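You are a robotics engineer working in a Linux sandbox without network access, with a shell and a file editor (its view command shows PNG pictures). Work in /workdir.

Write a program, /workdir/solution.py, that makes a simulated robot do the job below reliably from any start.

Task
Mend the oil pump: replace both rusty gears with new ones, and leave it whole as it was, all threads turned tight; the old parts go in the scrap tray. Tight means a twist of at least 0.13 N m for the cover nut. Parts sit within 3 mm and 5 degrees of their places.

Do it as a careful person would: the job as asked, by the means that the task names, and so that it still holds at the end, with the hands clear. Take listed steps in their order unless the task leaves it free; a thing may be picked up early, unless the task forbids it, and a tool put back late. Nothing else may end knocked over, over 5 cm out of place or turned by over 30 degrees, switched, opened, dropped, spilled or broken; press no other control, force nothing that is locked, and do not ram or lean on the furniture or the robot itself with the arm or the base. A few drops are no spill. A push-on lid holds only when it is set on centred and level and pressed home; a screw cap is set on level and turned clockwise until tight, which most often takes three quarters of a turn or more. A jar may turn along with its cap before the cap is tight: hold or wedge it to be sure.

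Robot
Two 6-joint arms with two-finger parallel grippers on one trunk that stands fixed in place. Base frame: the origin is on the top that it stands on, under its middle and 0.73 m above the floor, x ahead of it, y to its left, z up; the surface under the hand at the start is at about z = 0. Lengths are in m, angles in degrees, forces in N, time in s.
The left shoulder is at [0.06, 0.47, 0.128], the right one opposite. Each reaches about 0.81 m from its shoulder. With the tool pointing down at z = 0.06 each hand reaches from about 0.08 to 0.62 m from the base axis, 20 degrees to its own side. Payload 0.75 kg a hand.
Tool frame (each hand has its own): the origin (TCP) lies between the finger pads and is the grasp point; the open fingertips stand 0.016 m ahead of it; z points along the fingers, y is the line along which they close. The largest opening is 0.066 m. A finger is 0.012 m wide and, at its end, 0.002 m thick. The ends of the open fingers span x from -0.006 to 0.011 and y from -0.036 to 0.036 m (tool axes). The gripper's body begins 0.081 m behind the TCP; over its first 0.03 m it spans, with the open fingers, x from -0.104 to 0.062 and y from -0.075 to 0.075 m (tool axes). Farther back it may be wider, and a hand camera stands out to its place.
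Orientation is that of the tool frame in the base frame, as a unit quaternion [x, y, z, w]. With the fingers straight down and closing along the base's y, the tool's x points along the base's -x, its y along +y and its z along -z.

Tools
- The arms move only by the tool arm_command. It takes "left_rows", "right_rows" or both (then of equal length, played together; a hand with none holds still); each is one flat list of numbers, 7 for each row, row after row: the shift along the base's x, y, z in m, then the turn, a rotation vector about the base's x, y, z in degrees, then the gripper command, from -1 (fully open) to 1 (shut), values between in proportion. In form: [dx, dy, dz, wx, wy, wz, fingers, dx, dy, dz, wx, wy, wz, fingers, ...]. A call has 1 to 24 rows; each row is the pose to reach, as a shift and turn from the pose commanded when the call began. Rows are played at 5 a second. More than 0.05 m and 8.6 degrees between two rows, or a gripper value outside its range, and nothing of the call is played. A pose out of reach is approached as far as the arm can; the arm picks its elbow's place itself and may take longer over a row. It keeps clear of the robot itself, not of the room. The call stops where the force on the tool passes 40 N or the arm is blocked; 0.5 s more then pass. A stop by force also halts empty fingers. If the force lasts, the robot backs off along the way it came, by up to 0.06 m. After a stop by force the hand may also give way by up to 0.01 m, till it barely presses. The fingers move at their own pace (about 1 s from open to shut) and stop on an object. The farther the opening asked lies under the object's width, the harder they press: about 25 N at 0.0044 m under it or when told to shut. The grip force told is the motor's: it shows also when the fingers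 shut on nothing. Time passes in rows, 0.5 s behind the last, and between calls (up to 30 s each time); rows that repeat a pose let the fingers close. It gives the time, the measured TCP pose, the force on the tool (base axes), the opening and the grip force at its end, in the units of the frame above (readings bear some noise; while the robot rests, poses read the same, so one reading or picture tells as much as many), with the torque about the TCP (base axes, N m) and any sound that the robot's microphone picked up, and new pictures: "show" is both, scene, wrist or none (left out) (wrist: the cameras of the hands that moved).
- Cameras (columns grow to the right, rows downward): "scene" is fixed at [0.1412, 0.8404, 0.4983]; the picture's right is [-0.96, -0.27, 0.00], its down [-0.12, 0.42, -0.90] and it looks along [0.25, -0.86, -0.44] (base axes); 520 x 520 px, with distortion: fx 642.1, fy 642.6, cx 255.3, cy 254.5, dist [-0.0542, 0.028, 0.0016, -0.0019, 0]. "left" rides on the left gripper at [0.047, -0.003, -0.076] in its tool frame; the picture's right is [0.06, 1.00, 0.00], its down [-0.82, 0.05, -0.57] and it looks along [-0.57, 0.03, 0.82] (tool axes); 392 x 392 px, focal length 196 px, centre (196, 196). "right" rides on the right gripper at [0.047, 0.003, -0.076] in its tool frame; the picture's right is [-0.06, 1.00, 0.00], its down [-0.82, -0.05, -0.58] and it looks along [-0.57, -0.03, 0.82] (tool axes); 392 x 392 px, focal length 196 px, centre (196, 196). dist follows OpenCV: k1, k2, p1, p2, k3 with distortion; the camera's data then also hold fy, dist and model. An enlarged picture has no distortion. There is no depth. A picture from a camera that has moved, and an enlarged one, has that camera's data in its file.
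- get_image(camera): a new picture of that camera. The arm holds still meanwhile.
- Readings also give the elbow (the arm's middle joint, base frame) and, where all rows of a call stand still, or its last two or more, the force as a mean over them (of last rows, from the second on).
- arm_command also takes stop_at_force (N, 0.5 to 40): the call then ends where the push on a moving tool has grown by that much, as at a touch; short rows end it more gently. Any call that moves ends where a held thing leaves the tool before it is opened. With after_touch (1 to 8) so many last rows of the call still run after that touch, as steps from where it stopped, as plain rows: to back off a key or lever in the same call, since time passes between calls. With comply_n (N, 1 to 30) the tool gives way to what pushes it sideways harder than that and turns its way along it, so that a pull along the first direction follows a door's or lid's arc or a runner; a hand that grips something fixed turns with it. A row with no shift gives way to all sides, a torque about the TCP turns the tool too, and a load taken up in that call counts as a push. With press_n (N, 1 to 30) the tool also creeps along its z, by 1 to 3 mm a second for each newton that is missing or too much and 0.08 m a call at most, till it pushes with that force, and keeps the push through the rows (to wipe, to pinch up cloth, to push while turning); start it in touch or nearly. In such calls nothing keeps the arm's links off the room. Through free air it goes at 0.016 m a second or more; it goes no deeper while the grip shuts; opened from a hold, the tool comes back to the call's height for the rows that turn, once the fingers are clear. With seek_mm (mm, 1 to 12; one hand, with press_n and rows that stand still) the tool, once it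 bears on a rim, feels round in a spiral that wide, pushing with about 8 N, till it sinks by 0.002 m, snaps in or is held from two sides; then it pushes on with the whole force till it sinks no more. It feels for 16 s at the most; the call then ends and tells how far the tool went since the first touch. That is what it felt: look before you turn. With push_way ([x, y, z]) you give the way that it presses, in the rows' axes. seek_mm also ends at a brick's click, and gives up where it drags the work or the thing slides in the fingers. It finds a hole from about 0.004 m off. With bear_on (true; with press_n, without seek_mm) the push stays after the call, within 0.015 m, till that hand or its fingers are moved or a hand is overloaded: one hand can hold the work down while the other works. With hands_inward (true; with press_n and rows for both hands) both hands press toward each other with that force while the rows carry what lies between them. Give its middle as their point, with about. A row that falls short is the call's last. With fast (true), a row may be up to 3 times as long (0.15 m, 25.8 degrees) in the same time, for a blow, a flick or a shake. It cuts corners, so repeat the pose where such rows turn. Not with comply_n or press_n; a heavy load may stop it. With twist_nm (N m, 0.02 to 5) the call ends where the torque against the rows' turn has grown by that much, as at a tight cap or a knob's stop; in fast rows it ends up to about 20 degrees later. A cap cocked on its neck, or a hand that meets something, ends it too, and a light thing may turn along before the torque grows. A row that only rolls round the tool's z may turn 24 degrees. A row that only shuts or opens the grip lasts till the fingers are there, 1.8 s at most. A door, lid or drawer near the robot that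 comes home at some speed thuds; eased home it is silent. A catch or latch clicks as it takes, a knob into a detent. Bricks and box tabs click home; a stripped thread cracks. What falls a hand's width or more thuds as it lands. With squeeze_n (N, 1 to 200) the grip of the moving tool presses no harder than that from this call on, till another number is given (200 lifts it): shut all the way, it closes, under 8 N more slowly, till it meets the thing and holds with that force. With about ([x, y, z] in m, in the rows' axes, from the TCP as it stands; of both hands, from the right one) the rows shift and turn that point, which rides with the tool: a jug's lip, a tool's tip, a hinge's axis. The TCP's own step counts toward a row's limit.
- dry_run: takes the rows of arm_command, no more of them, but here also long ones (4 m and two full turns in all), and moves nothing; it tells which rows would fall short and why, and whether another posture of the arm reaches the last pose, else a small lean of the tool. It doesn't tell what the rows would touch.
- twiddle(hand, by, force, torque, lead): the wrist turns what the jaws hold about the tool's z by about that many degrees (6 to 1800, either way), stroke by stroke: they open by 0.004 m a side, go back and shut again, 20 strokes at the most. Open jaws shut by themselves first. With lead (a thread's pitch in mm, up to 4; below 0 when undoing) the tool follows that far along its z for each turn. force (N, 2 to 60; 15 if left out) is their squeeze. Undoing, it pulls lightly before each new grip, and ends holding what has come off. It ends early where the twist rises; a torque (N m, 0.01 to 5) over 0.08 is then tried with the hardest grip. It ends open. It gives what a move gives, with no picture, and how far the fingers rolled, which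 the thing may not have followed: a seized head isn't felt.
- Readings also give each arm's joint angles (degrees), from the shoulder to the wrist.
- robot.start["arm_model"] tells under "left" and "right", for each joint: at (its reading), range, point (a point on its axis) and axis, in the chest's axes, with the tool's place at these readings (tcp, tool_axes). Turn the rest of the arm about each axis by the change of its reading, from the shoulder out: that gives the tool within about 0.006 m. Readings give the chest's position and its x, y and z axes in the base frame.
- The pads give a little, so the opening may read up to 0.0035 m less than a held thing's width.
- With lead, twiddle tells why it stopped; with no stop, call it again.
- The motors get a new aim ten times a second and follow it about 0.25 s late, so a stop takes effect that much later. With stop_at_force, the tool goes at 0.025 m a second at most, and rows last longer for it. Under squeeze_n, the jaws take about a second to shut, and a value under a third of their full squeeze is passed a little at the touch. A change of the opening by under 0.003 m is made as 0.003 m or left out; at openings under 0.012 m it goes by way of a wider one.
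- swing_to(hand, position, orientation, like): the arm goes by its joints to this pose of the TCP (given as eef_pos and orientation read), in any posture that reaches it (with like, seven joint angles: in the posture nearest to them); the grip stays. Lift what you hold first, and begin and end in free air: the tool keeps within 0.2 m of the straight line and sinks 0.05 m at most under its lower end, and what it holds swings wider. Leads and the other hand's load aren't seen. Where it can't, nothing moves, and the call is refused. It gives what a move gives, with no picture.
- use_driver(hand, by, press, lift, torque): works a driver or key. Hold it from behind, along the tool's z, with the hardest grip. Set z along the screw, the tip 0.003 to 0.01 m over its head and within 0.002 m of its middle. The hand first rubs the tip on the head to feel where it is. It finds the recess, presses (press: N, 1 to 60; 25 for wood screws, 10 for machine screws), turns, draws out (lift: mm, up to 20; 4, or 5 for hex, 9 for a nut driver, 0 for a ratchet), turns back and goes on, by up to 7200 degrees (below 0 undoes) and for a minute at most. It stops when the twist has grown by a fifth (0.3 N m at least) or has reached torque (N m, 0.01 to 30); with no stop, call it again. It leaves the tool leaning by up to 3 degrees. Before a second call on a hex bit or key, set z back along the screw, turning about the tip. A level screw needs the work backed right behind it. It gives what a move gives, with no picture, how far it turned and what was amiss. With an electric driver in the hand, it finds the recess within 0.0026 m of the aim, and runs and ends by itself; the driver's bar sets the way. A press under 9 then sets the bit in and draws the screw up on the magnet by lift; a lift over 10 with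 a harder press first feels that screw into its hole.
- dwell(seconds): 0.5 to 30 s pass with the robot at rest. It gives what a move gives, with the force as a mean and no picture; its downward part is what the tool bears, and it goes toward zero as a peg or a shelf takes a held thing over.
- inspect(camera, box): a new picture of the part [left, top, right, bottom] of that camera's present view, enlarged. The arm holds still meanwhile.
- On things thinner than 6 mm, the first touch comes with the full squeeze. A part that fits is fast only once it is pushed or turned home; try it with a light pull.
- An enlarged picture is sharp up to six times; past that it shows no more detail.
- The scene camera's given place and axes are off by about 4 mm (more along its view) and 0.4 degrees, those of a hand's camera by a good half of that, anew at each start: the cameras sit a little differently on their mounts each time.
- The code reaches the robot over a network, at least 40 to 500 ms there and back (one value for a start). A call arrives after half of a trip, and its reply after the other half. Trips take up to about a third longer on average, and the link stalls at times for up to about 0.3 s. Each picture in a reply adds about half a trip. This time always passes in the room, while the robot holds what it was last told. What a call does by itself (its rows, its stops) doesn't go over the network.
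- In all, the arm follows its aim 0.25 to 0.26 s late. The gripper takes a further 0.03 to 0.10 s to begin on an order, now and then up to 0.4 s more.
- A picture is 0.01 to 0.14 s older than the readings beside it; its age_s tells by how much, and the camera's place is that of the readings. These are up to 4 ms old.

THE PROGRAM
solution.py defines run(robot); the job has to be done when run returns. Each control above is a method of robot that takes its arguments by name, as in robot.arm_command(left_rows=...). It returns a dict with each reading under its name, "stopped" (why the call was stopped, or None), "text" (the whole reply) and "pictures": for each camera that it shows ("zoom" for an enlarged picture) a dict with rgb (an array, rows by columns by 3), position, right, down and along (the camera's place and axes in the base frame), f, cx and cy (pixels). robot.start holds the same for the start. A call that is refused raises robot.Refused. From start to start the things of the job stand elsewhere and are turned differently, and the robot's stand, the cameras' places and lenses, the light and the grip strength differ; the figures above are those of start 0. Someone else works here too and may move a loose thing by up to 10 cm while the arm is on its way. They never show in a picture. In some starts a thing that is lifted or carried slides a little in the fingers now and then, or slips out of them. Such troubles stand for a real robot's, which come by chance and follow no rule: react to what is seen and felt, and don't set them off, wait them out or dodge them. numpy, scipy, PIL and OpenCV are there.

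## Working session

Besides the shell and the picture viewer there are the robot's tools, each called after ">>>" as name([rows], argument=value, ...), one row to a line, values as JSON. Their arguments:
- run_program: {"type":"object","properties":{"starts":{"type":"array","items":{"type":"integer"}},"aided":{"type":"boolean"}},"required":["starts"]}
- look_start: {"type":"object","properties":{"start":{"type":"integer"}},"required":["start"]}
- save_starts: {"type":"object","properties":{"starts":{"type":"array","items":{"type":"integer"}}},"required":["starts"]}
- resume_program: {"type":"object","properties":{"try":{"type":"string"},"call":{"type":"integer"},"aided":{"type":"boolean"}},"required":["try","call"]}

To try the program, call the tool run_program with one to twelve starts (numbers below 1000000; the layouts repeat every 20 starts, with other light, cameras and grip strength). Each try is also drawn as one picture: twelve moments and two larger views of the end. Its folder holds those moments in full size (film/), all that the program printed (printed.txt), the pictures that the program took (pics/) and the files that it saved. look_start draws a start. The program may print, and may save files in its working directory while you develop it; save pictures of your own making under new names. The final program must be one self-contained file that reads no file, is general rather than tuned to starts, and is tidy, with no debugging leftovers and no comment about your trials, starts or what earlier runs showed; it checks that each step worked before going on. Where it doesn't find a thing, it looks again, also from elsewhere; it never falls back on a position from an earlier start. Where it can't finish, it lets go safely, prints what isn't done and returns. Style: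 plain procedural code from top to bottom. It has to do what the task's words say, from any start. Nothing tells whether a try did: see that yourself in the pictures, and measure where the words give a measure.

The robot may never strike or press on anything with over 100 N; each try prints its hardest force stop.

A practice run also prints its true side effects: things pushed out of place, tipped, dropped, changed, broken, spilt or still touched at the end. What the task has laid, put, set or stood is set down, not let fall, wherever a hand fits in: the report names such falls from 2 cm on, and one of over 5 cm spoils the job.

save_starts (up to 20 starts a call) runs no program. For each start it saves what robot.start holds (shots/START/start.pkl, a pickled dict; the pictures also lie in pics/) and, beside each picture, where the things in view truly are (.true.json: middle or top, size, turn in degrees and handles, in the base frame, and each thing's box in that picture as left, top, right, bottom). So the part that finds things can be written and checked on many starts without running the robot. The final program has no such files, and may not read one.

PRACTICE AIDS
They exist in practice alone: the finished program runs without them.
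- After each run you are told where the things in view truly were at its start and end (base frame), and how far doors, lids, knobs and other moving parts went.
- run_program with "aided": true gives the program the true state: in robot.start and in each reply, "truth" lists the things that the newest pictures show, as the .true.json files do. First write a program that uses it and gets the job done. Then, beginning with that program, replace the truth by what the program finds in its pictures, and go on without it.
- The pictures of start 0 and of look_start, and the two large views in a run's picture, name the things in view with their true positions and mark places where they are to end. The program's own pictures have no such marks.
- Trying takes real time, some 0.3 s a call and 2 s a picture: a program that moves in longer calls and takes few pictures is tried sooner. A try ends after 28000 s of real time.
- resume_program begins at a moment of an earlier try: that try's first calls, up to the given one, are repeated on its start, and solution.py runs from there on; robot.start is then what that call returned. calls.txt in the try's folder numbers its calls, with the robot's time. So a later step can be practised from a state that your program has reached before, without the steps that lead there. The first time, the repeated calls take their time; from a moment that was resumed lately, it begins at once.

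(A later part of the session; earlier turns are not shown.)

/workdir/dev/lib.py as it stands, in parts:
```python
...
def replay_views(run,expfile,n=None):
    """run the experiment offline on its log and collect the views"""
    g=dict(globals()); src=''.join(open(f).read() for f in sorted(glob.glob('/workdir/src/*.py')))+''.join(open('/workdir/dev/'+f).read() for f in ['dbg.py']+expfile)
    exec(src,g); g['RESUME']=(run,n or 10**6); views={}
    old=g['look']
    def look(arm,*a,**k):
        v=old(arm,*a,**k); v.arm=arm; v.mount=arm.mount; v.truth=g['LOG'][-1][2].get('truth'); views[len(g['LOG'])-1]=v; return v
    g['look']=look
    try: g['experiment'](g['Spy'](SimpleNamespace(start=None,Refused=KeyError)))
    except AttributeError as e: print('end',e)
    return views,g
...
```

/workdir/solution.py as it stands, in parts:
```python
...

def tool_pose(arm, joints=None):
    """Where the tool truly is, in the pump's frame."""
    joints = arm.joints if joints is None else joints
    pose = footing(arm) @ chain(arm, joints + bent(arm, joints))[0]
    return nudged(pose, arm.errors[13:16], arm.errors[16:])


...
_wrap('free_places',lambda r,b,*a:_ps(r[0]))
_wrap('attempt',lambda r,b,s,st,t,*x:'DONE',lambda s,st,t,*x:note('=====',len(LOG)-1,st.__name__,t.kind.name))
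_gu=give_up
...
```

```bash
cd /workdir && awk '/===== 511/{p=1} p' runs/015_start56/notes.txt | head -42 | cut -c1-165; cat > dev/rp.py <<'E'
from lib import *
import os
def replay(run,n=None,keep=lambda i:True,hook=None):
    """replay a run with its own solution.py; returns views by call number and the globals"""
    g={'__name__':'sol'}; exec(open(f'/workdir/runs/{run}/solution.py').read(),g); g['RESUME']=(run,n or 10**6); views={}; trace={}
    old=g['look']; oact=g['act']; g['VIEWS']=type('D',(),{'__setitem__':lambda *a:None})()
    def look(arm,*a,**k):
        v=old(arm,*a,**k); i=len(g['LOG'])-1
        if keep(i): v.mount=arm.mount; v.hold=arm.hold; v.width=arm.width; v.truth=g['LOG'][-1][2].get('truth'); views[i]=v
        return v
    def act(arm,*a,**k):
        r=oact(arm,*a,**k); trace[len(g['LOG'])-1]=(g['tool_pose'](arm),arm.joints.copy(),arm.hold); return r
    g['look']=look; g['act']=act
    if hook: hook(g)
    try: g['experiment'](g['Spy'](SimpleNamespace(start=None,Refused=KeyError)))
    except AttributeError as e: pass
    return views,trace,g
E
ls runs/015_start56/pics | sed -n '200,206p'
```

```text
===== 511 fit_nut nut
#511 t881 choose_grip left 90 0 
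#512 t887 fly r (443.5 -0.0 289.0) h110 lean2 q[7, -26, 104, 1, 104, -26] miss [-1.4 -0.4 -7.4  1.9 -0.4 -1.6] calls 1 
#516 t900 fly l (-41.5 108.8 111.1) h-90 lean1 q[63, 24, 79, -2, 77, -109] miss [-2.  -2.7 -0.8 -0.4  0.8  0.1] calls 4 
#517 t900 recognise nut True 0.8 (-42.8 105.8 0.0 y179.7 t0.2) ERR [-1.4 -1.  -0. ] y-1 tilt 0 
#519 t904 recognise nut True 0.81 (-41.8 105.8 -0.0 y-179.6 t0.3) ERR [-0.4 -1.  -0.1] y-1 tilt 0 
#521 t907 settle True calls 2 miss [-0.8 -0.8 -1.  -0.3  0.2  0. ] 
#522 t908 take_hold l (-41.1 106.9 21.5) h-90 lean0 q[63, 31, 86, -2, 64, -108] w16.1 F[-0.5, 0.3, 0.2] M[0.07, 0.06, -0.01] 
#524 t911 measure_hold True 0.83 change [0.8 0.9 0.2 0.1 0.6 0.4] (-40.3 106.4 90.8 y179.9 t0.4) ERR [-1.  -1.1  0.8] y-0 tilt 0 
#524 t911 lift l (-40.4 106.6 112.4) h-90 lean0 q[63, 25, 78, -2, 78, -108] w16.1 F[2.1, -2.8, -1.0] M[0.07, 0.09, 0.03] 
#525 t916 fly l (-49.6 -1.2 114.4) h0 lean1 q[76, 20, 85, -2, 77, -5] miss [ 0.2  1.   1.2  0.3 -0.7  0.4] calls 1 
#526 t916 measure_hold True 0.82 change [ 0.4  0.   0.9 -0.3  1.9 -0.4] (-49.7 -1.4 92.1 y-89.9 t2.5) ERR [-1.4 -0.5  1.1] y0 tilt 2 
#527 t916 sight_pump True 0.77 moved [-0.6  0.1 -0.6 -0.  -0.2 -0. ] 
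#529 t919 measure_hold True 0.8 change [ 0.  -0.  -0.  -0.   0.   0.1] (-47.7 0.3 84.5 y-90.0 t0.5) ERR [-1.8  0.6  0.4] y-0 tilt 0 
#530 t919 sight_pump True 0.77 moved [-0.3 -0.2 -0.   0.  -0.   0. ] 
#538 t931 settle False calls 8 miss [ 0.1 -0.1 -0.2  0.5 -0.2 -0. ] 
#540 t934 lower above 4.6 calls 2 miss [-3.4 -0.6 -4.6  0.1  0.8 -0.1] w16.1 F[1.1, -2.4, 7.5] M[-0.02, 0.08, 0.02] 
#542 t936 measure_hold True 0.81 change [ 0.9 -0.  -0.4  0.   5.  -0. ] (-48.5 -0.8 84.3 y-89.8 t5.0) ERR [-2.1 -0.6  1.3] y0 tilt 5 
#543 t936 sight_pump True 0.78 moved [-0.1  0.2 -0.2 -0.  -0.1 -0. ] 
#551 t948 settle False calls 8 miss [-0.4 -0.2  0.2  0.7  0.1 -0.4] 
#552 t950 lower above 5.6 calls 1 miss [-2.5 -0.8 -5.6  0.   0.7 -0. ] w16.1 F[-0.2, -3.4, 1.3] M[0.13, -0.02, 0.0] 
#554 t951 measure_hold True 0.8 change [ 0.1 -0.  -0.2  0.   0.4 -0.1] (-47.1 0.2 86.1 y-89.9 t0.2) ERR [-2.3 -0.4  1. ] y0 tilt 0 
#555 t951 sight_pump True 0.77 moved [-0.1 -0.   0.  -0.  -0.  -0. ] 
#556 t954 settle True calls 1 miss [-0.7  0.1 -0.6  0.2 -0.4 -0.1] 
#558 t957 lower above 5.4 calls 2 miss [-3.4 -0.4 -5.4  0.   0.9  0. ] w16.1 F[0.1, -2.2, 3.9] M[-0.24, 0.06, 0.02] 
#560 t959 measure_hold True 0.79 change [ 0.7  0.  -0.4 -0.2  3.9  0. ] (-49.9 -0.4 84.2 y-90.0 t3.9) ERR [-1.6 -0.6  1.1] y0 tilt 4 
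#561 t959 sight_pump True 0.78 moved [-0.2  0.1 -0.2  0.1  0.   0. ] 
#563 t962 settle True calls 2 miss [-0.4 -0.2 -0.3  0.2 -0.4 -0.1] 
#564 t964 lower above 5.7 calls 1 miss [-2.1 -0.5 -5.7  0.1  0.5  0.1] w16.1 F[0.9, -6.5, 4.0] M[0.24, 0.01, -0.01] 
#566 t966 measure_hold True 0.78 change [ 0.1  0.  -0.  -0.2  0.3  0.1] (-48.2 -0.1 84.2 y-90.2 t0.2) ERR [-1.3 -0.   1.1] y-0 tilt 0 
#567 t966 sight_pump True 0.78 moved [-0.3 -0.  -0.1  0.   0.   0. ] 
#575 t977 settle False calls 8 miss [ 0.1 -0.2  0.6  0.1 -0.8 -0.2] 
#577 t981 lower above 2.5 calls 2 miss [-1.4 -0.4 -2.6  0.   0.6 -0.1] w16.1 F[-0.4, 1.5, 6.7] M[0.26, 0.01, 0.02] 
#579 t982 measure_hold True 0.76 change [ 1.4  0.  -0.8  0.2  7.2  0. ] (-50.6 -1.2 84.4 y-90.0 t7.1) ERR [-2.8 -0.2  1.3] y0 tilt 7 
#580 t982 sight_pump True 0.78 moved [ 0.  -0.2 -0.3  0.  -0.   0. ] 
#582 t986 settle True calls 2 miss [ 0.3 -0.2 -0.   0.2 -0.2  0.1] 
#583 t988 lower above 5.8 calls 1 miss [-3.  -0.  -5.8 -0.   0.8  0. ] w16.1 F[0.6, -5.7, 4.8] M[0.2, 0.02, -0.02] 
#585 t990 measure_hold True 0.76 change [ 0.1 -0.  -0.1  0.1  0.4  0. ] (-49.6 -0.3 84.1 y-90.1 t0.4) ERR [-2.6 -0.2  1. ] y-0 tilt 0 
#586 t990 sight_pump True 0.76 moved [-0.1  0.5 -0.2  0.1  0.   0.1] 
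#594 t1001 settle False calls 8 miss [-0.4 -0.6 -0.1  0.1  0.4  0.2] 
#595 t1003 lower above 5.8 calls 1 miss [-0.2 -0.9 -5.8 -0.1  0.5  0. ] w16.1 F[0.2, 5.0, 0.9] M[-0.23, 0.03, 0.02] 
#597 t1005 measure_hold True 0.76 change [ 0.  -0.  -0.   0.   0.1 -0. ] (-49.5 -0.2 84.3 y-89.9 t0.2) ERR [-2.6 -0.1  1.3] y0 tilt 0 
451_zoom.png
452_zoom.json
452_zoom.png
455_zoom.json
455_zoom.png
456_zoom.json
456_zoom.png
```

```bash
cd /workdir && wc -l src/*.py dev/*.py && cat dev/mk.sh
```

```text
   134 src/10_base.py
    91 src/20_shapes.py
   135 src/30_models.py
   135 src/40_fit.py
   245 src/50_arm.py
   167 src/60_look.py
   143 src/70_plan.py
   409 src/80_work.py
    12 dev/d1.py
    11 dev/d2.py
    16 dev/d3.py
    11 dev/d4.py
    43 dev/dbg.py
    22 dev/e1.py
    17 dev/e2.py
    21 dev/e3.py
    39 dev/e4.py
    27 dev/e5.py
    59 dev/e6.py
    25 dev/e7.py
    48 dev/e8.py
    13 dev/e9.py
    31 dev/f1.py
    34 dev/f2.py
    10 dev/f3.py
    79 dev/f4.py
    72 dev/f5.py
    54 dev/full.py
    14 dev/k1.py
    36 dev/k2.py
    48 dev/k3.py
    20 dev/k4.py
     6 dev/k5.py
     8 dev/k6.py
    29 dev/k7.py
    13 dev/k8.py
    24 dev/kin0.py
    17 dev/l1.py
    59 dev/lib.py
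    34 dev/lib0.py
    10 dev/m1.py
     9 dev/m2.py
    13 dev/m3.py
    19 dev/m4.py
    21 dev/map.py
    27 dev/mont.py
    17 dev/rp.py
     7 dev/setup.py
    15 dev/sum.py
   141 dev/vis0.py
  2690 total
#!/bin/bash
cd /workdir; cat src/*.py dev/dbg.py "$@" > solution.py; python3 -c "import ast;ast.parse(open('solution.py').read())"; date
```

```bash
cd /workdir && cat src/10_base.py src/20_shapes.py src/30_models.py
```

```text
"""Mend the oil pump: take it apart, scrap the rusty gears, fit new ones and close it tight.

All work is done in the pump's own frame: origin on the table under its middle, x along
it, z up. The hand cameras fit edge models of the parts, and each fit of the pump also
corrects what the arm believes about its own pose. Lengths are in m, angles in degrees.
"""
from types import SimpleNamespace

import cv2
import numpy as np
from numpy.linalg import inv, norm
from scipy.spatial import ConvexHull
from scipy.spatial.transform import Rotation

RAD = np.pi / 180

# Measures of the parts.
BODY_TOP = 0.052
COVER_HEIGHT = 0.014
COVER_TOP = BODY_TOP + COVER_HEIGHT
STUD_X = 0.049
STUD_TOP = 0.0808
BORE_X = 0.0153
GEAR_SEAT = 0.012
GEAR_FACE = 0.040
GEAR_HEIGHT = 0.054
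NUT_HEIGHT = 0.0119
NUT_FREE = 0.075
PITCH = 0.0015
TRAY_FLOOR = 0.004
TRAY_HEIGHT = 0.035

# Measures of the robot.
OPEN = 0.066
TIP = 0.0163
WRIST_ROOM = 150
FRICTION = np.array([0.135, 0.66, 0.38, 0.18, 0.17, 0.19])
TURNING_JOINTS = [0, 1, 3, 4, 5, 6]


class Stuck(Exception):
    """The job cannot be carried on."""


class Lost(Exception):
    """A part is not where it should be, or has left the hand."""


# ---------------------------------------------------------------- poses

def frame(shift=(0, 0, 0), turn=(0, 0, 0)):
    """Pose matrix from a shift and a rotation vector."""
    pose = np.eye(4)
    pose[:3, :3] = cv2.Rodrigues(np.asarray(turn, float) * RAD)[0]
    pose[:3, 3] = shift
    return pose


def flat(x, y, z=0.0, yaw=0.0):
    return frame((x, y, z), (0, 0, yaw))


def from_axes(origin, axes):
    pose = frame(origin)
    pose[:3, :3] = Rotation.from_matrix(np.transpose(axes)).as_matrix()
    return pose


def apply(pose, points):
    return np.asarray(points, float) @ pose[:3, :3].T + pose[:3, 3]


def turn_of(pose):
    return Rotation.from_matrix(pose[:3, :3]).as_rotvec(degrees=True)


def twist_of(pose):
    return np.r_[pose[:3, 3], turn_of(pose)]


def gap(goal, pose):
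    """Shift and turn, in the outer frame's axes, that take pose to goal."""
    return np.r_[goal[:3, 3] - pose[:3, 3], turn_of(goal[:3, :3] @ pose[:3, :3].T)]


def nudged(pose, shift, turn=(0, 0, 0)):
    """The pose shifted, and turned about its own origin, in the outer frame's axes."""
    moved = frame(turn=turn) @ pose
    moved[:3, 3] = pose[:3, 3] + shift
    return moved


def raised(pose, height):
    return nudged(pose, (0, 0, height))


def yaw_of(pose):
    return np.arctan2(pose[1, 0] - pose[0, 1], pose[0, 0] + pose[1, 1]) / RAD


def tilt_of(pose):
    return np.arccos(np.clip(pose[2, 2], -1, 1)) / RAD


def wrapped(angle, period=360):
    return (angle + period / 2) % period - period / 2


def hand_down(point, heading, lean=0.0):
    """Tool pose with its camera looking toward heading, the fingers leaning that way."""
    return flat(*point, heading) @ frame(turn=(0, 180 - lean, 0))


def heading_of(tool):
    return np.arctan2(-tool[0, 1], tool[1, 1]) / RAD


def about(place):
    """Matrix that turns a twist about the outer frame's origin into one about place's own axes."""
    back = inv(place)
    change = np.kron(np.eye(2), back[:3, :3])
    change[:3, 3:] = np.cross(back[:3, 3], back[:3, :3].T).T * RAD
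    return change


def apart(pose, other):
    """Distance of two poses as seen from above."""
    return norm(pose[:2, 3] - other[:2, 3])


def spread(shift, turn):
    """Covariance of a pose from its standard deviations."""
    return np.diag(np.r_[np.broadcast_to(shift, 3), np.broadcast_to(turn, 3)] ** 2)


# ---------------------------------------------------------------- shapes
# An edge sample is a row: point (3), tangent (3), kind. A solid is a stack of half spaces.

PLAIN, BLUE = 0, 1


def line(start, end, count, kind=PLAIN):
    start, end = np.array(start, float), np.array(end, float)
    steps = (np.arange(count)[:, None] + 0.5) / count
    tangent = (end - start) / norm(end - start)
    return np.c_[start + (end - start) * steps, np.tile([*tangent, kind], (count, 1))]


def circle(x, y, z, radius, count, kind=PLAIN):
    angle = (np.arange(count) + 0.5) * 2 * np.pi / count
    cos, sin, ones = np.cos(angle), np.sin(angle), np.ones(count)
    return np.c_[x + radius * cos, y + radius * sin, z * ones, -sin, cos, 0 * ones, kind * ones]


def outline(corners, z, pitch, kind=PLAIN):
    return np.vstack([line([*a, z], [*b, z], max(1, round(norm(b - a) / pitch)), kind)
                      for a, b in zip(corners, np.roll(corners, -1, 0))])


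def ngon(x, y, radius, count=12, first=0.0):
    angle = (first + np.arange(count) * 360 / count) * RAD
    return np.c_[x + radius * np.cos(angle), y + radius * np.sin(angle)]


def rectangle(half_x, half_y):
    return np.array([[1, 1], [-1, 1], [-1, -1], [1, -1]]) * [half_x, half_y]


def rounded(half_x, half_y, radius, facets):
    angle = (90 * np.arange(4)[:, None] + np.linspace(0, 90, facets + 1)) * RAD
    arcs = radius * np.stack([np.cos(angle), np.sin(angle)], -1)
    return (rectangle(half_x - radius, half_y - radius)[:, None] + arcs).reshape(-1, 2)


def prism(corners, low, high):
    sides = np.roll(corners, -1, 0) - corners
    normals = np.c_[sides[:, 1], -sides[:, 0]] / norm(sides, axis=1)[:, None]
    walls = np.c_[normals, np.zeros(len(normals)), -(normals * corners).sum(1)]
    return np.vstack([walls, [0, 0, 1, -high], [0, 0, -1, low]])


def hull(points):
    return np.unique(ConvexHull(points).equations.round(6), axis=0)


def placed(solids, pose):
    back = inv(pose)
    return [solid @ back for solid in solids]


def moved_edges(edges, pose):
    return np.c_[apply(pose, edges[:, :3]), edges[:, 3:6] @ pose[:3, :3].T, edges[:, 6]]


def faces(edges, eye):
    """Which samples of an anticlockwise outline lie on walls that face the eye."""
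    return (np.c_[edges[:, 4], -edges[:, 3]] * (eye[:2] - edges[:, :2])).sum(1) > 0


def flanks(x, y, low, high, radius, eye, count):
    """The two lines that bound an upright cylinder as seen from the eye."""
    toward = eye[:2] - (x, y)
    side = np.arccos(min(1, radius / norm(toward)))
    angles = np.arctan2(toward[1], toward[0]) + np.array([side, -side])
    feet = np.c_[x + radius * np.cos(angles), y + radius * np.sin(angles)]
    return np.vstack([line([*foot, low], [*foot, high], count) for foot in feet])


def hidden(points, eye, solids):
    """Which points have a solid between them and the eye."""
    result = np.zeros(len(points), bool)
    for solid in solids:
        near = points @ solid[:, :3].T + solid[:, 3] + 0.0004
        far = solid[:, :3] @ eye + solid[:, 3] + 0.0004
        crossing = near / (near - far + 1e-12)
        enter = np.where((near > 0) & (far <= 0), crossing, 0).max(1)
        leave = np.where((near <= 0) & (far > 0), crossing, 1).min(1)
        result |= (leave > enter) & ~((near > 0) & (far > 0)).any(1)
    return result


def room(points, solids):
    """How far, at least, each point is from the nearest solid."""
    return np.min([(points @ solid[:, :3].T + solid[:, 3]).max(-1) for solid in solids], axis=0)



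# ---------------------------------------------------------------- models of the things
# A model gives the edge samples that can be seen from an eye point, in the thing's own frame.

BODY = rounded(0.0631, 0.0272, 0.020, 5)
PLATE = rectangle(0.0923, 0.0482)
BOLTS = rectangle(0.0823, 0.0382)
HEXAGON = ngon(0, 0, 0.0098, 6, 30)
TRAY_RIM = rounded(0.085, 0.060, 0.012, 3)
TOOTH = np.array([[11, -1.33], [13.8, -1.37], [17, -0.8], [17, 0.8], [13.8, 1.37], [11, 1.33]]) / 1000
TEETH = [flat(0, 0, 0, 36 * k) for k in range(10)]
GEAR_RIM = np.vstack([TOOTH @ tooth[:2, :2].T for tooth in TEETH])
FINGER_LINES = np.array([[[7.31, 0.01, 16.43], [-1.63, -0.09, 16.2]],
                         [[-1.93, -0.11, 15.91], [-24.03, 6.07, -44.46]],
                         [[7.57, 2.36, 16.2], [15.9, 20.21, -25.0]],
                         [[1.32, 1.89, -1.8], [-10.47, 5.07, -34.51]]]) / 1000
FINGER_CORNERS = np.array([[8.5, -1, 17], [-3, -1, 17], [8.5, 3, 17], [-3, 3, 17],
                           [-31, 6, -60], [-31, 45, -60], [24, 45, -60], [24, 6, -60]]) / 1000

STUD_SOLIDS = [prism(ngon(x, 0, 0.005), 0, STUD_TOP) for x in (STUD_X, -STUD_X)]
PUMP_SOLIDS = [prism(BODY, 0, BODY_TOP - 0.001), *STUD_SOLIDS,
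               *[prism(ngon(*bolt, 0.005), 0, 0.012) for bolt in BOLTS],
               prism(rectangle(0.011, 0.014) + (0, 0.042), 0.018, 0.042),
               prism(rectangle(0.009, 0.009) + (-0.025, -0.036), 0.018, 0.040)]
COVER_SOLIDS = [prism(BODY, 0, COVER_HEIGHT)]
NUT_SOLIDS = [prism(HEXAGON, 0, 0.010), prism(ngon(0, 0, 0.0078), 0, NUT_HEIGHT)]
GEAR_SOLIDS = [prism(ngon(0, 0, 0.006), 0, 0.053), prism(ngon(0, 0, 0.0112, 20), 0.013, 0.039),
               *[prism(rectangle(0.0168, 0.0014), 0.014, 0.039) @ tooth for tooth in TEETH[:5]]]
TRAY_SOLIDS = [prism(rectangle(*half) + side * np.array(middle), 0, TRAY_HEIGHT) for side in (1, -1)
               for half, middle in (((0.085, 0.002), (0, 0.058)), ((0.002, 0.060), (0.083, 0)))]
ROBOT_SOLIDS = [prism(ngon(0, 0, 0.045), 0, 1), prism(ngon(0, 0, 0.06), 0, 0.03),
                *[prism(ngon(0.06, y, 0.07), 0, 0.2) for y in (0.47, -0.47)]]
FINGER_RIBS = np.vstack([line(FINGER_CORNERS[tip], FINGER_CORNERS[root], 20)[:, :3]
                         for tip, root in ((0, 7), (1, 4), (2, 6), (3, 5))])
HAND_BODY = np.vstack([*[outline(rectangle(0.083, 0.075) - (0.021, 0), z, 0.02) for z in (-0.081, -0.111)],
                       outline(rectangle(0.025, 0.025) + (0.052, 0), -0.058, 0.015),
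                       circle(0, 0, -0.2, 0.05, 12)])[:, :3]


def hand_points(width):
    finger = np.minimum(FINGER_RIBS + (0, width / 2, 0), 0.075)
    return np.vstack([finger, finger * [1, -1, 1], HAND_BODY])


def finger_edges(width):
    edges = np.vstack([line(a + 0.12 * (b - a), b - 0.08 * (b - a), count)
                       for (a, b), count in zip(FINGER_LINES, (6, 30, 24, 12))])
    edges[:, 1] += width / 2
    return np.vstack([edges, edges * [1, -1, 1, 1, -1, 1, 1]])


def finger_solids(width):
    return [hull((FINGER_CORNERS + [0, width / 2, 0]) * [1, side, 1]) for side in (1, -1)]


def unhidden(edges, eye, solids):
    return edges[~hidden(edges[:, :3], eye, solids)]


PLATE_FOOT, PLATE_RIM = (outline(PLATE, z, 0.0045, BLUE) for z in (0.0004, 0.0052))
BODY_FOOT = outline(BODY, 0.0056, 0.004, BLUE)
PUMP_MARKS = np.vstack([outline(BODY, BODY_TOP, 0.0035),
                        *[circle(*bolt, 0.0075, 0.00725, 16, BLUE) for bolt in BOLTS],
                        *[circle(x, 0, STUD_TOP, 0.0038, 16) for x in (STUD_X, -STUD_X)]])
BORE_RIMS = np.vstack([rim[rim[:, 0] * x > 0.002 * BORE_X] for x in (BORE_X, -BORE_X)
                       for rim in [circle(x, 0, 0.0514, 0.01815, 48)]])
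COVER_FOOT = outline(BODY, 0, 0.004)
COVER_MARKS = np.vstack([outline(rounded(0.0633, 0.02735, 0.0203, 5), COVER_HEIGHT, 0.003),
                         *[circle(side * x, 0, z, radius, 18) for side in (1, -1) for x, z, radius in (
                             (BORE_X, COVER_HEIGHT, 0.00775), (BORE_X, 0.0127, 0.00625),
                             (STUD_X, COVER_HEIGHT, 0.00685), (STUD_X, 0.0127, 0.00535))]])
NUT_MARKS = np.vstack([circle(0, 0, NUT_HEIGHT, 0.00787, 28), circle(0, 0, NUT_HEIGHT, 0.00566, 20),
                       circle(0, 0, 0.0012, 0.01078, 32), outline(HEXAGON, 0.0109, 0.0025),
                       *[line([*corner, 0.004], [*corner, 0.0095], 3) for corner in HEXAGON]])
GEAR_MARKS = np.vstack([outline(GEAR_RIM, GEAR_FACE, 0.002), circle(0, 0, GEAR_HEIGHT, 0.0046, 18),
                        circle(0, 0, 0.0526, 0.006, 18), circle(0, 0, GEAR_FACE, 0.006, 18),
                        *[moved_edges(line([0.018, y, 0.015], [0.018, y, 0.037], 5), tooth)
                          for tooth in TEETH for y in (0.00075, -0.00075)]])


def pump_edges(eye):
    return unhidden(np.vstack([PLATE_FOOT[faces(PLATE_FOOT, eye)], PLATE_RIM[~faces(PLATE_RIM, eye)],
                               BODY_FOOT[faces(BODY_FOOT, eye)], PUMP_MARKS]), eye, PUMP_SOLIDS)


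def open_pump_edges(eye):
    return np.vstack([pump_edges(eye), unhidden(BORE_RIMS, eye, STUD_SOLIDS)])


def closed_pump_edges(eye):
    lid = flat(0, 0, BODY_TOP)
    top = moved_edges(COVER_MARKS[np.abs(np.abs(COVER_MARKS[:, 0]) - STUD_X) ** 2
                                  + COVER_MARKS[:, 1] ** 2 > 0.008 ** 2], lid)
    return np.vstack([unhidden(pump_edges(eye), eye, placed(COVER_SOLIDS, lid)),
                      unhidden(top, eye, STUD_SOLIDS)])


def cover_edges(eye):
    return np.vstack([COVER_MARKS, COVER_FOOT[faces(COVER_FOOT, eye)]])


def nut_edges(eye):
    return unhidden(NUT_MARKS, eye, NUT_SOLIDS)


def gear_edges(eye):
    stub = flanks(0, 0, 0.041, 0.052, 0.006, eye, 6)
    return unhidden(np.vstack([GEAR_MARKS, stub]), eye, GEAR_SOLIDS)


def tray_edges(eye):
    return outline(TRAY_RIM, TRAY_HEIGHT, 0.005)


# How each kind of thing is found and held. Its shape repeats after period; pad is the point of
# the hand that comes to lie on its axis at grip_height; sag is how far its weight lowers the hand.
NUT = SimpleNamespace(
    name="nut", edges=nut_edges, solids=NUT_SOLIDS, rim=HEXAGON * 1.1, height=NUT_HEIGHT,
    period=60, yaw_step=15, step=0.001, blur=1.0, seen_from=0.11,
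    pad=(0, 0, 0.0125), grip_height=0.008, headings=range(30, 390, 60), leans=(0,),
    opening=0.031, width=0.0161, sag=0.0)
GEAR = SimpleNamespace(
    name="gear", edges=gear_edges, solids=GEAR_SOLIDS, rim=ngon(0, 0, 0.018), height=GEAR_HEIGHT,
    period=36, yaw_step=9, step=0.0012, blur=0.9, seen_from=0.17,
    pad=(0.002, 0, 0.0125), grip_height=0.0468, headings=range(0, 360, 18), leans=(0, 15, 30, -15, -25),
    opening=0.024, width=0.0112, sag=0.002)
COVER = SimpleNamespace(
    name="cover", edges=cover_edges, solids=COVER_SOLIDS, rim=outline(BODY, 0, 0.02)[:, :2],
    height=COVER_HEIGHT, period=180, yaw_step=6, step=0.003, blur=1.3, seen_from=0.2,
    pad=(0.0027, 0, 0.0125), grip_height=0.007, headings=(0, 180), leans=(0, 15, -15),
    opening=OPEN, width=0.0539, sag=0.005)
TRAY = SimpleNamespace(
    name="scrap tray", edges=tray_edges, solids=TRAY_SOLIDS, rim=TRAY_RIM, height=TRAY_HEIGHT,
    period=180, yaw_step=6, step=0.004, blur=1.5, seen_from=0.24)
```

```bash
cd /workdir && cat src/40_fit.py src/50_arm.py
```

```text
# ---------------------------------------------------------------- fitting models to pictures

def view_of(picture):
    image = cv2.GaussianBlur(picture["rgb"].astype(np.float32), (0, 0), 0.6)
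    return SimpleNamespace(
        image=image, clear=np.pad(np.ones((len(image) - 4,) * 2, np.uint8), 2), tensors={},
        told=from_axes(picture["position"], [picture["right"], picture["down"], picture["along"]]),
        focal=float(picture["f"]), centre=np.float32([picture["cx"], picture["cy"]]) - 0.5)


def project(view, points):
    return points[..., :2] / np.maximum(points[..., 2:], 1e-3) * view.focal + view.centre


def sample(image, pixels):
    pixels = pixels.astype(np.float32)
    return cv2.remap(image, pixels[..., 0], pixels[..., 1], cv2.INTER_LINEAR,
                     borderMode=cv2.BORDER_REPLICATE)


def in_picture(view, pixels):
    return ((pixels > 2) & (pixels < len(view.image) - 3)).all(-1)


def blueness(image):
    return (image[..., 2] - image[..., 0]) / (image[..., 2] + image[..., 0] + 20)


def edge_pixels(view, edges, pose):
    """Pixels and unit normals of edge samples; pose is that of their frame in the camera's."""
    points = apply(pose, edges[:, :3])
    pixels = project(view, points)
    along = project(view, points + 1e-4 * edges[:, 3:6] @ pose[:3, :3].T) - pixels
    along /= norm(along, axis=1)[:, None] + 1e-12
    return pixels, np.c_[along[:, 1], -along[:, 0]]


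def edges_nearby(view, edges, pose, reach):
    """For each sample its normal, and the place and weight of picture edges along it."""
    pixels, normals = edge_pixels(view, edges, pose)
    steps = np.arange(-reach - 1, reach + 1.01, 0.5)
    grid = pixels[:, None] + steps[None, :, None] * normals[:, None]
    sideways = (normals[:, ::-1] * [-1, 1])[:, None]
    profile = sum(sample(view.image, grid + k * sideways) for k in (-1.5, -0.5, 0.5, 1.5)) / 4
    change = profile[:, 2:] - profile[:, :-2]
    light = change.mean(2)
    colour = norm(change - light[..., None], axis=2)
    plain = np.hypot(light, 1.5 * colour) / (profile[:, 1:-1].mean(2) + 25)
    blue = blueness(profile)
    strength = np.where(edges[:, 6:] == BLUE, 2 * np.abs(blue[:, 2:] - blue[:, :-2]), plain)
    before, here, after = strength[:, :-2], strength[:, 1:-1], strength[:, 2:]
    peaks = np.where((here > before) & (here >= after) & (here > 0.02), here, 0)
    places = steps[2:-2] + 0.25 * (before - after) / np.minimum(before - 2 * here + after, -1e-9)
    best = np.argsort(-peaks, axis=1)[:, :5]
    places = np.take_along_axis(np.where(peaks > 0, places, 0), best, 1)
    peaks = np.take_along_axis(peaks, best, 1)
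    weights = peaks ** 2 / (peaks ** 2 + 0.06 ** 2) * np.sqrt(peaks / (peaks[:, :1] + 1e-9))
    return normals, (normals * pixels).sum(1)[:, None] + places, weights


def visible(view, model, pose, solids):
    """The model's edge samples that the picture can show; solids are in the camera's frame."""
    edges = model(inv(pose)[:3, 3])
    points = apply(pose, edges[:, :3])
    shown = in_picture(view, project(view, points)) & (points[:, 2] > 0.02)
    return edges[shown & ~hidden(points, np.zeros(3), solids)]


def fit_model(view, model, expected, doubt, solids=(), start=None, widths=(3, 2, 1.4, 1, 0.7)):
    """Pose of a model in the camera's frame, from its edges and an expected pose.

    Gives the pose, its covariance about the model's own axes and the share of edges found.
    """
    pose = expected if start is None else start
    trust = inv(doubt)
    for width in widths:
        edges = visible(view, model, pose, solids)
        if len(edges) < 35:
            return expected, doubt, 0.0
        normals, places, weights = edges_nearby(view, edges, pose, int(3 * width + 1))
        for _ in range(3):
            points = apply(pose, edges[:, :3])
            misses = places - (normals * project(view, points)).sum(1)[:, None]
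            votes = weights * np.exp(-0.5 * (misses / width) ** 2)
            total = votes.sum(1)
            miss = (votes * misses).sum(1) / (total + 1e-12)
            found = total / (total + 0.15)
            slope = np.c_[normals, -(normals * points[:, :2]).sum(1) / points[:, 2]]
            slope = slope * view.focal / points[:, 2:] @ pose[:3, :3]
            slope = np.c_[slope, np.cross(edges[:, :3], slope) * RAD]
            weighted = slope.T * found / max(1.0, 0.5 * width ** 2)
            covariance = inv(weighted @ slope + trust)
            step = covariance @ (weighted @ miss - trust @ twist_of(inv(expected) @ pose))
            pose = pose @ frame(step[:3], step[3:])
    return pose, covariance, found.mean()


def edge_tensor(view, blur):
    """Squared gradients (xx, xy, yy) of light and colour, fit for scoring edge directions."""
    if blur not in view.tensors:
        image = np.log(cv2.GaussianBlur(view.image, (0, 0), blur) + 25)
        light = image.mean(2, keepdims=True)
        image = np.dstack([light, 1.5 * (image - light)])
        dx, dy = (cv2.Sobel(image, cv2.CV_32F, *order) * blur / 8 for order in ((1, 0), (0, 1)))
        tensor = np.dstack([(dx * dx).sum(2), (dx * dy).sum(2), (dy * dy).sum(2)])
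        tensor /= tensor[..., :1] + tensor[..., 2:] + 0.025 ** 2
        view.tensors[blur] = tensor * view.clear[..., None]
    return view.tensors[blur]


def best_match(view, model, poses, shifts, solids=(), blur=1.3, most=150):
    """The pose, among poses each moved by shifts (camera axes), that lies best on the edges."""
    tensor = edge_tensor(view, blur)
    best, best_score = poses[0], 0.0
    for pose in poses:
        edges = model(inv(pose)[:3, 3])
        edges = edges[~hidden(apply(pose, edges[:, :3]), np.zeros(3), solids)]
        if len(edges) < 12:
            continue
        edges = edges[np.linspace(0, len(edges) - 1, min(most, len(edges))).astype(int)]
        x, y = edge_pixels(view, edges, pose)[1].T
        across = np.c_[x * x - y * y, 4 * x * y, y * y - x * x].astype(np.float32)
        points = apply(pose, edges[:, :3]).astype(np.float32)[None] + shifts.astype(np.float32)[:, None]
        scores = sample(tensor, project(view, points)).reshape(len(shifts), -1) @ across.ravel() / len(edges)
        if scores.max() > best_score:
            best, best_score = nudged(pose, shifts[scores.argmax()]), scores.max()
    return best, best_score


def lattice(spans, step):
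    """Points of a grid about the origin that reaches spans along x, y and z."""
    axes = [np.arange(-int(span / step + 1e-6), int(span / step + 1e-6) + 1) * step for span in spans]
    return np.stack(np.meshgrid(*axes), -1).reshape(-1, 3)


# ---------------------------------------------------------------- the arms
# What an arm believes is a vector of errors: its base (6), its joints' zeros (6), the
# bending of its shoulder (1), and what is left over at the place where it now is (6).

LEFT_OVER = spread(0.001, 0.2)
FIRST_DOUBT = np.diag(np.r_[0.012, 0.012, 0.003, 0.5, 0.5, 3.0,
                            1.0, 1.0, 1.5, 2.5, 2.5, 2.5, 1.0, np.sqrt(np.diag(LEFT_OVER))] ** 2)


def make_arm(robot, name):
    model = robot.start["arm_model"][name]
    chest = np.array(robot.start["chest position"])
    axes = np.array(model["axis"])[TURNING_JOINTS]
    arm = SimpleNamespace(
        robot=robot, name=name, base=np.eye(4),
        zero=np.array(model["at"])[TURNING_JOINTS], limits=np.array(model["range"])[TURNING_JOINTS],
        pivots=np.array(model["point"])[TURNING_JOINTS] + chest,
        axes=axes / norm(axes, axis=1)[:, None],
        home=from_axes(model["tcp"] + chest, model["tool_axes"]),
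        errors=np.zeros(19), doubt=FIRST_DOUBT.copy(), droop=np.zeros(6),
        width=robot.start[name + "_grip_width"], grip=-1.0, load=None, hold=None)
    arm.joints = arm.zero.copy()
    arm.told_mount = inv(arm.home) @ view_of(robot.start["pictures"][name]).told
    arm.mount = arm.told_mount
    arm.command = aim(arm, arm.joints)
    return arm


def chain(arm, joints):
    """Tool pose, and a point and the direction of each joint's axis, in the base frame."""
    pose, pivots, axes = np.eye(4), [], []
    for pivot, axis, angle in zip(arm.pivots, arm.axes, joints - arm.zero):
        pivots.append(pose[:3, :3] @ pivot + pose[:3, 3])
        axes.append(pose[:3, :3] @ axis)
        link = frame(turn=axis * angle)
        link[:3, 3] = pivot - link[:3, :3] @ pivot
        pose = pose @ link
    return pose @ arm.home, np.array(pivots), np.array(axes)


def joints_at(arm, goal, guess):
    """Joint angles near guess that give a pose in the base frame, or None."""
    joints = np.array(guess, float)
    for _ in range(25):
        pose, pivots, axes = chain(arm, joints)
        slopes = np.vstack([np.cross(axes, pose[:3, 3] - pivots).T * RAD, axes.T])
        step = np.linalg.lstsq(slopes, gap(goal, pose), rcond=1e-8)[0]
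        joints += step * min(1, 25 / (np.abs(step).max() + 1e-12))
        if np.abs(step).max() < 0.01:
            return joints
    return None


def overhang(arm, joints):
    """How far elbow and wrist stand out from the shoulder, as weighed by gravity."""
    pivots = chain(arm, joints)[1]
    out = np.cross(pivots[2:5] - pivots[1], (0, 0, -1)) @ chain(arm, joints)[2][1]
    return 0.3 * out[0] + out[2]


def bent(arm, joints):
    """What the links' angles differ from the motors' angles by."""
    return arm.errors[6:12] + np.eye(6)[1] * (2 + arm.errors[12]) * (overhang(arm, joints) - 0.45)


def footing(arm):
    return frame(arm.errors[:3], arm.errors[3:6]) @ arm.base


def tool_pose(arm, joints=None):
    """Where the tool truly is, in the pump's frame."""
    joints = arm.joints if joints is None else joints
    pose = footing(arm) @ chain(arm, joints + bent(arm, joints))[0]
    return nudged(pose, arm.errors[13:16], arm.errors[16:])


def readings_for(arm, goal, guess=None):
    """The joint readings at which the tool truly has a pose, or None."""
    goal = inv(footing(arm)) @ nudged(goal, -arm.errors[13:16], -arm.errors[16:])
    if guess is None:
        out = goal[:2, 3] - arm.pivots[0, :2]
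        bearing = np.arctan2(out[1], out[0]) / RAD
        heading = np.arctan2(goal[1, 1], goal[0, 1]) / RAD - 90
        way = arm.axes[0, 2]
        guess = [way * bearing, 10, 90, 0, 80, way * wrapped(bearing - heading)]
    links = joints_at(arm, goal, guess)
    return None if links is None else links - bent(arm, links)


def take_reading(arm, pose, guess):
    """Follow the arm to a pose that its motors tell, forgetting what held only at the old place."""
    joints = joints_at(arm, pose, guess)
    joints = np.array(guess) if joints is None else joints
    change = gap(pose, chain(arm, arm.joints)[0])
    keep = np.exp(-norm(change[:3]) / 0.15 - norm(change[3:]) / 200)
    arm.errors[13:] *= keep
    arm.doubt[13:] *= keep
    arm.doubt[:, 13:] *= keep
    arm.doubt[13:, 13:] += LEFT_OVER * (1 - keep ** 2 + 0.02)
    arm.joints = joints


def act(arm, control, **arguments):
    """Call a control of the robot and take in the arm's readings."""
    reply = getattr(arm.robot, control)(**arguments)
    pose = frame(reply[arm.name + "_eef_pos"])
    pose[:3, :3] = Rotation.from_quat(reply[arm.name + "_orientation"]).as_matrix()
    take_reading(arm, pose, np.array(reply[arm.name + "_joint angles"])[TURNING_JOINTS])
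    arm.width = reply[arm.name + "_grip_width"]
    return reply


def error_slopes(arm):
    """How the hand moves, as a twist about the pump's origin, with each of the arm's errors."""
    _, pivots, axes = chain(arm, arm.joints + bent(arm, arm.joints))
    pivots, axes = apply(footing(arm), pivots), axes @ footing(arm)[:3, :3].T
    by_joint = np.vstack([np.cross(pivots, axes).T * RAD, axes.T])
    by_place = np.eye(6)
    by_place[:3, 3:] = np.cross(tool_pose(arm)[:3, 3], np.eye(3)).T * RAD
    return np.c_[np.eye(6), by_joint, by_joint[:, 1] * (overhang(arm, arm.joints) - 0.45), by_place]


def aim(arm, joints, way=0):
    """The command that holds the joints against gravity, and against friction if they go that way."""
    sag = np.array([0, -2.5 * overhang(arm, joints), -0.35, 0, 0, 0]) + arm.droop
    return raised(chain(arm, joints + sag + way * FRICTION)[0], arm.load.kind.sag if arm.load else 0)


def play(arm, poses, **options):
    """Send commanded poses (base frame) as rows and keep track of the last one."""
    for first in range(0, len(poses), 24):
        part = poses[first:first + 24]
        rows = [float(v) for pose in part for v in (*gap(pose, arm.command), arm.grip)]
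        reply = act(arm, "arm_command", **{arm.name + "_rows": rows}, **options)
        if reply["stopped"] or "out of reach" in reply["text"]:
            arm.command = chain(arm, arm.joints)[0]
            break
        arm.command = part[-1]
    if arm.load:
        arm.load.pose = tool_pose(arm) @ arm.hold
        if reply["stopped"]:
            act(arm, "dwell", seconds=1.0)
        if arm.width < arm.load.kind.width - 0.004:
            raise Lost(f"the {arm.load.kind.name} slipped out of the fingers")
    return reply


def follow(arm, path, least=1.0, **options):
    """Lead the joints along a path and let them rest; learn from those that went at least so far."""
    anchor, way, run, poses = arm.joints.copy(), np.zeros(6), np.zeros(6), []
    for joints in path:
        step = np.where(np.abs(joints - anchor) > 0.04, joints - anchor, 0)
        run = np.where(step * way < 0, 0, run) + np.abs(step)
        way = np.where(step == 0, way, np.sign(step))
        anchor += step
        poses.append(aim(arm, joints, way))
    reply = play(arm, poses + [poses[-1], aim(arm, path[-1])], **options)
    if not reply["stopped"]:
        arm.droop += 0.3 * np.clip(path[-1] - arm.joints, -0.8, 0.8) * (run > least)
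    return reply


def straight_path(arm, here, goal, speed):
    """Joint readings that take the tool along a straight line, starting and ending gently."""
    start, end = readings_for(arm, here), readings_for(arm, goal)
    if start is None or end is None:
        raise Stuck(f"the {arm.name} arm cannot reach a place where it is needed")
    turn = max(norm(gap(goal, here)[3:]), abs(end[5] - start[5] - end[0] + start[0]))
    count = int(np.ceil(max(norm(goal[:3, 3] - here[:3, 3]) / (0.2 * speed), turn / 6.5) * 1.2)) + 1
    pace = np.minimum(np.minimum(np.arange(count) + 1, count - np.arange(count) - 0.5), 2.5)
    path = []
    for share in np.cumsum(pace) / pace.sum():
        between = start + share * (end - start)
        pose = tool_pose(arm, between)
        pose[:3, 3] = here[:3, 3] + share * (goal[:3, 3] - here[:3, 3])
        joints = readings_for(arm, pose, between)
        path.append(between if joints is None else joints)
    return path


def move(arm, goal, speed=0.15, **options):
    return follow(arm, straight_path(arm, tool_pose(arm), goal, speed), **options)


def settle(arm, goal, within=0.0006, height=0.0012, spot=(0, 0, 0), tries=8):
    """Bring a spot of the tool to where goal has it, by the joints that move most finely."""
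    def miss_of(goal, pose):
        return np.r_[apply(goal, spot) - apply(pose, spot), gap(goal, pose)[3:]]

    for _ in range(tries):
        here = tool_pose(arm)
        miss = miss_of(goal, here)
        if norm(miss[:2]) > 0.003 or abs(miss[2]) > 0.005 or norm(miss[3:5]) > 1.3:
            move(arm, goal, speed=0.05, least=0.2)
            continue
        wrong = np.array([norm(miss[:2]) > within] * 2 + [abs(miss[2]) > height, abs(miss[5]) > 0.5])
        if not wrong.any():
            return True
        wrong[:2] = True
        joints, axes = np.array([0, 4, 1, 5])[wrong], np.array([0, 1, 2, 5])[wrong]
        slopes = np.array([miss_of(tool_pose(arm, arm.joints + 0.1 * np.eye(6)[joint]), here)[axes] * 10
                           for joint in joints]).T
        target = arm.joints.copy()
        target[joints] += np.clip(np.linalg.solve(slopes, miss[axes]), -1.5, 1.5)
        follow(arm, [target], least=0.04)
    return False


def lower(arm, goal, stride=0.007):
    """Go down through goal until something bears the hand; gives how far above goal that is."""
    above = tool_pose(arm)[2, 3] - goal[2, 3]
    while above > -0.012:
        move(arm, raised(goal, above - stride), speed=0.04, least=np.inf)
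        before, above = above, tool_pose(arm)[2, 3] - goal[2, 3]
        if before - above < stride / 2:
            break
    return above


def open_to(arm, width):
    """Ask for an opening; the next rows carry it out."""
    arm.grip = float(np.clip(1 - 2 * width / OPEN, -1, 1))


def set_fingers(arm, width, **options):
    open_to(arm, width)
    return play(arm, [arm.command], **options)


def rest(arm):
    """Stop pressing on whatever the hand touches."""
    return play(arm, [aim(arm, arm.joints)])


def wrist(arm):
    """How far the hand is rolled clockwise, as seen from above, from the middle of its range."""
    return arm.joints[5] * arm.axes[0, 2]


def roll(arm, angle, step=23.0, rise=0.0, **options):
    """Set the fingers, then turn the hand about its own axis, anticlockwise as seen from above."""
    count = int(np.ceil(abs(angle) / step))
    poses = [arm.command @ frame(turn=(0, 0, -angle * k / count)) for k in range(count + 1)]
    return play(arm, poses + [raised(poses[-1], rise)] * bool(rise), **options)
```

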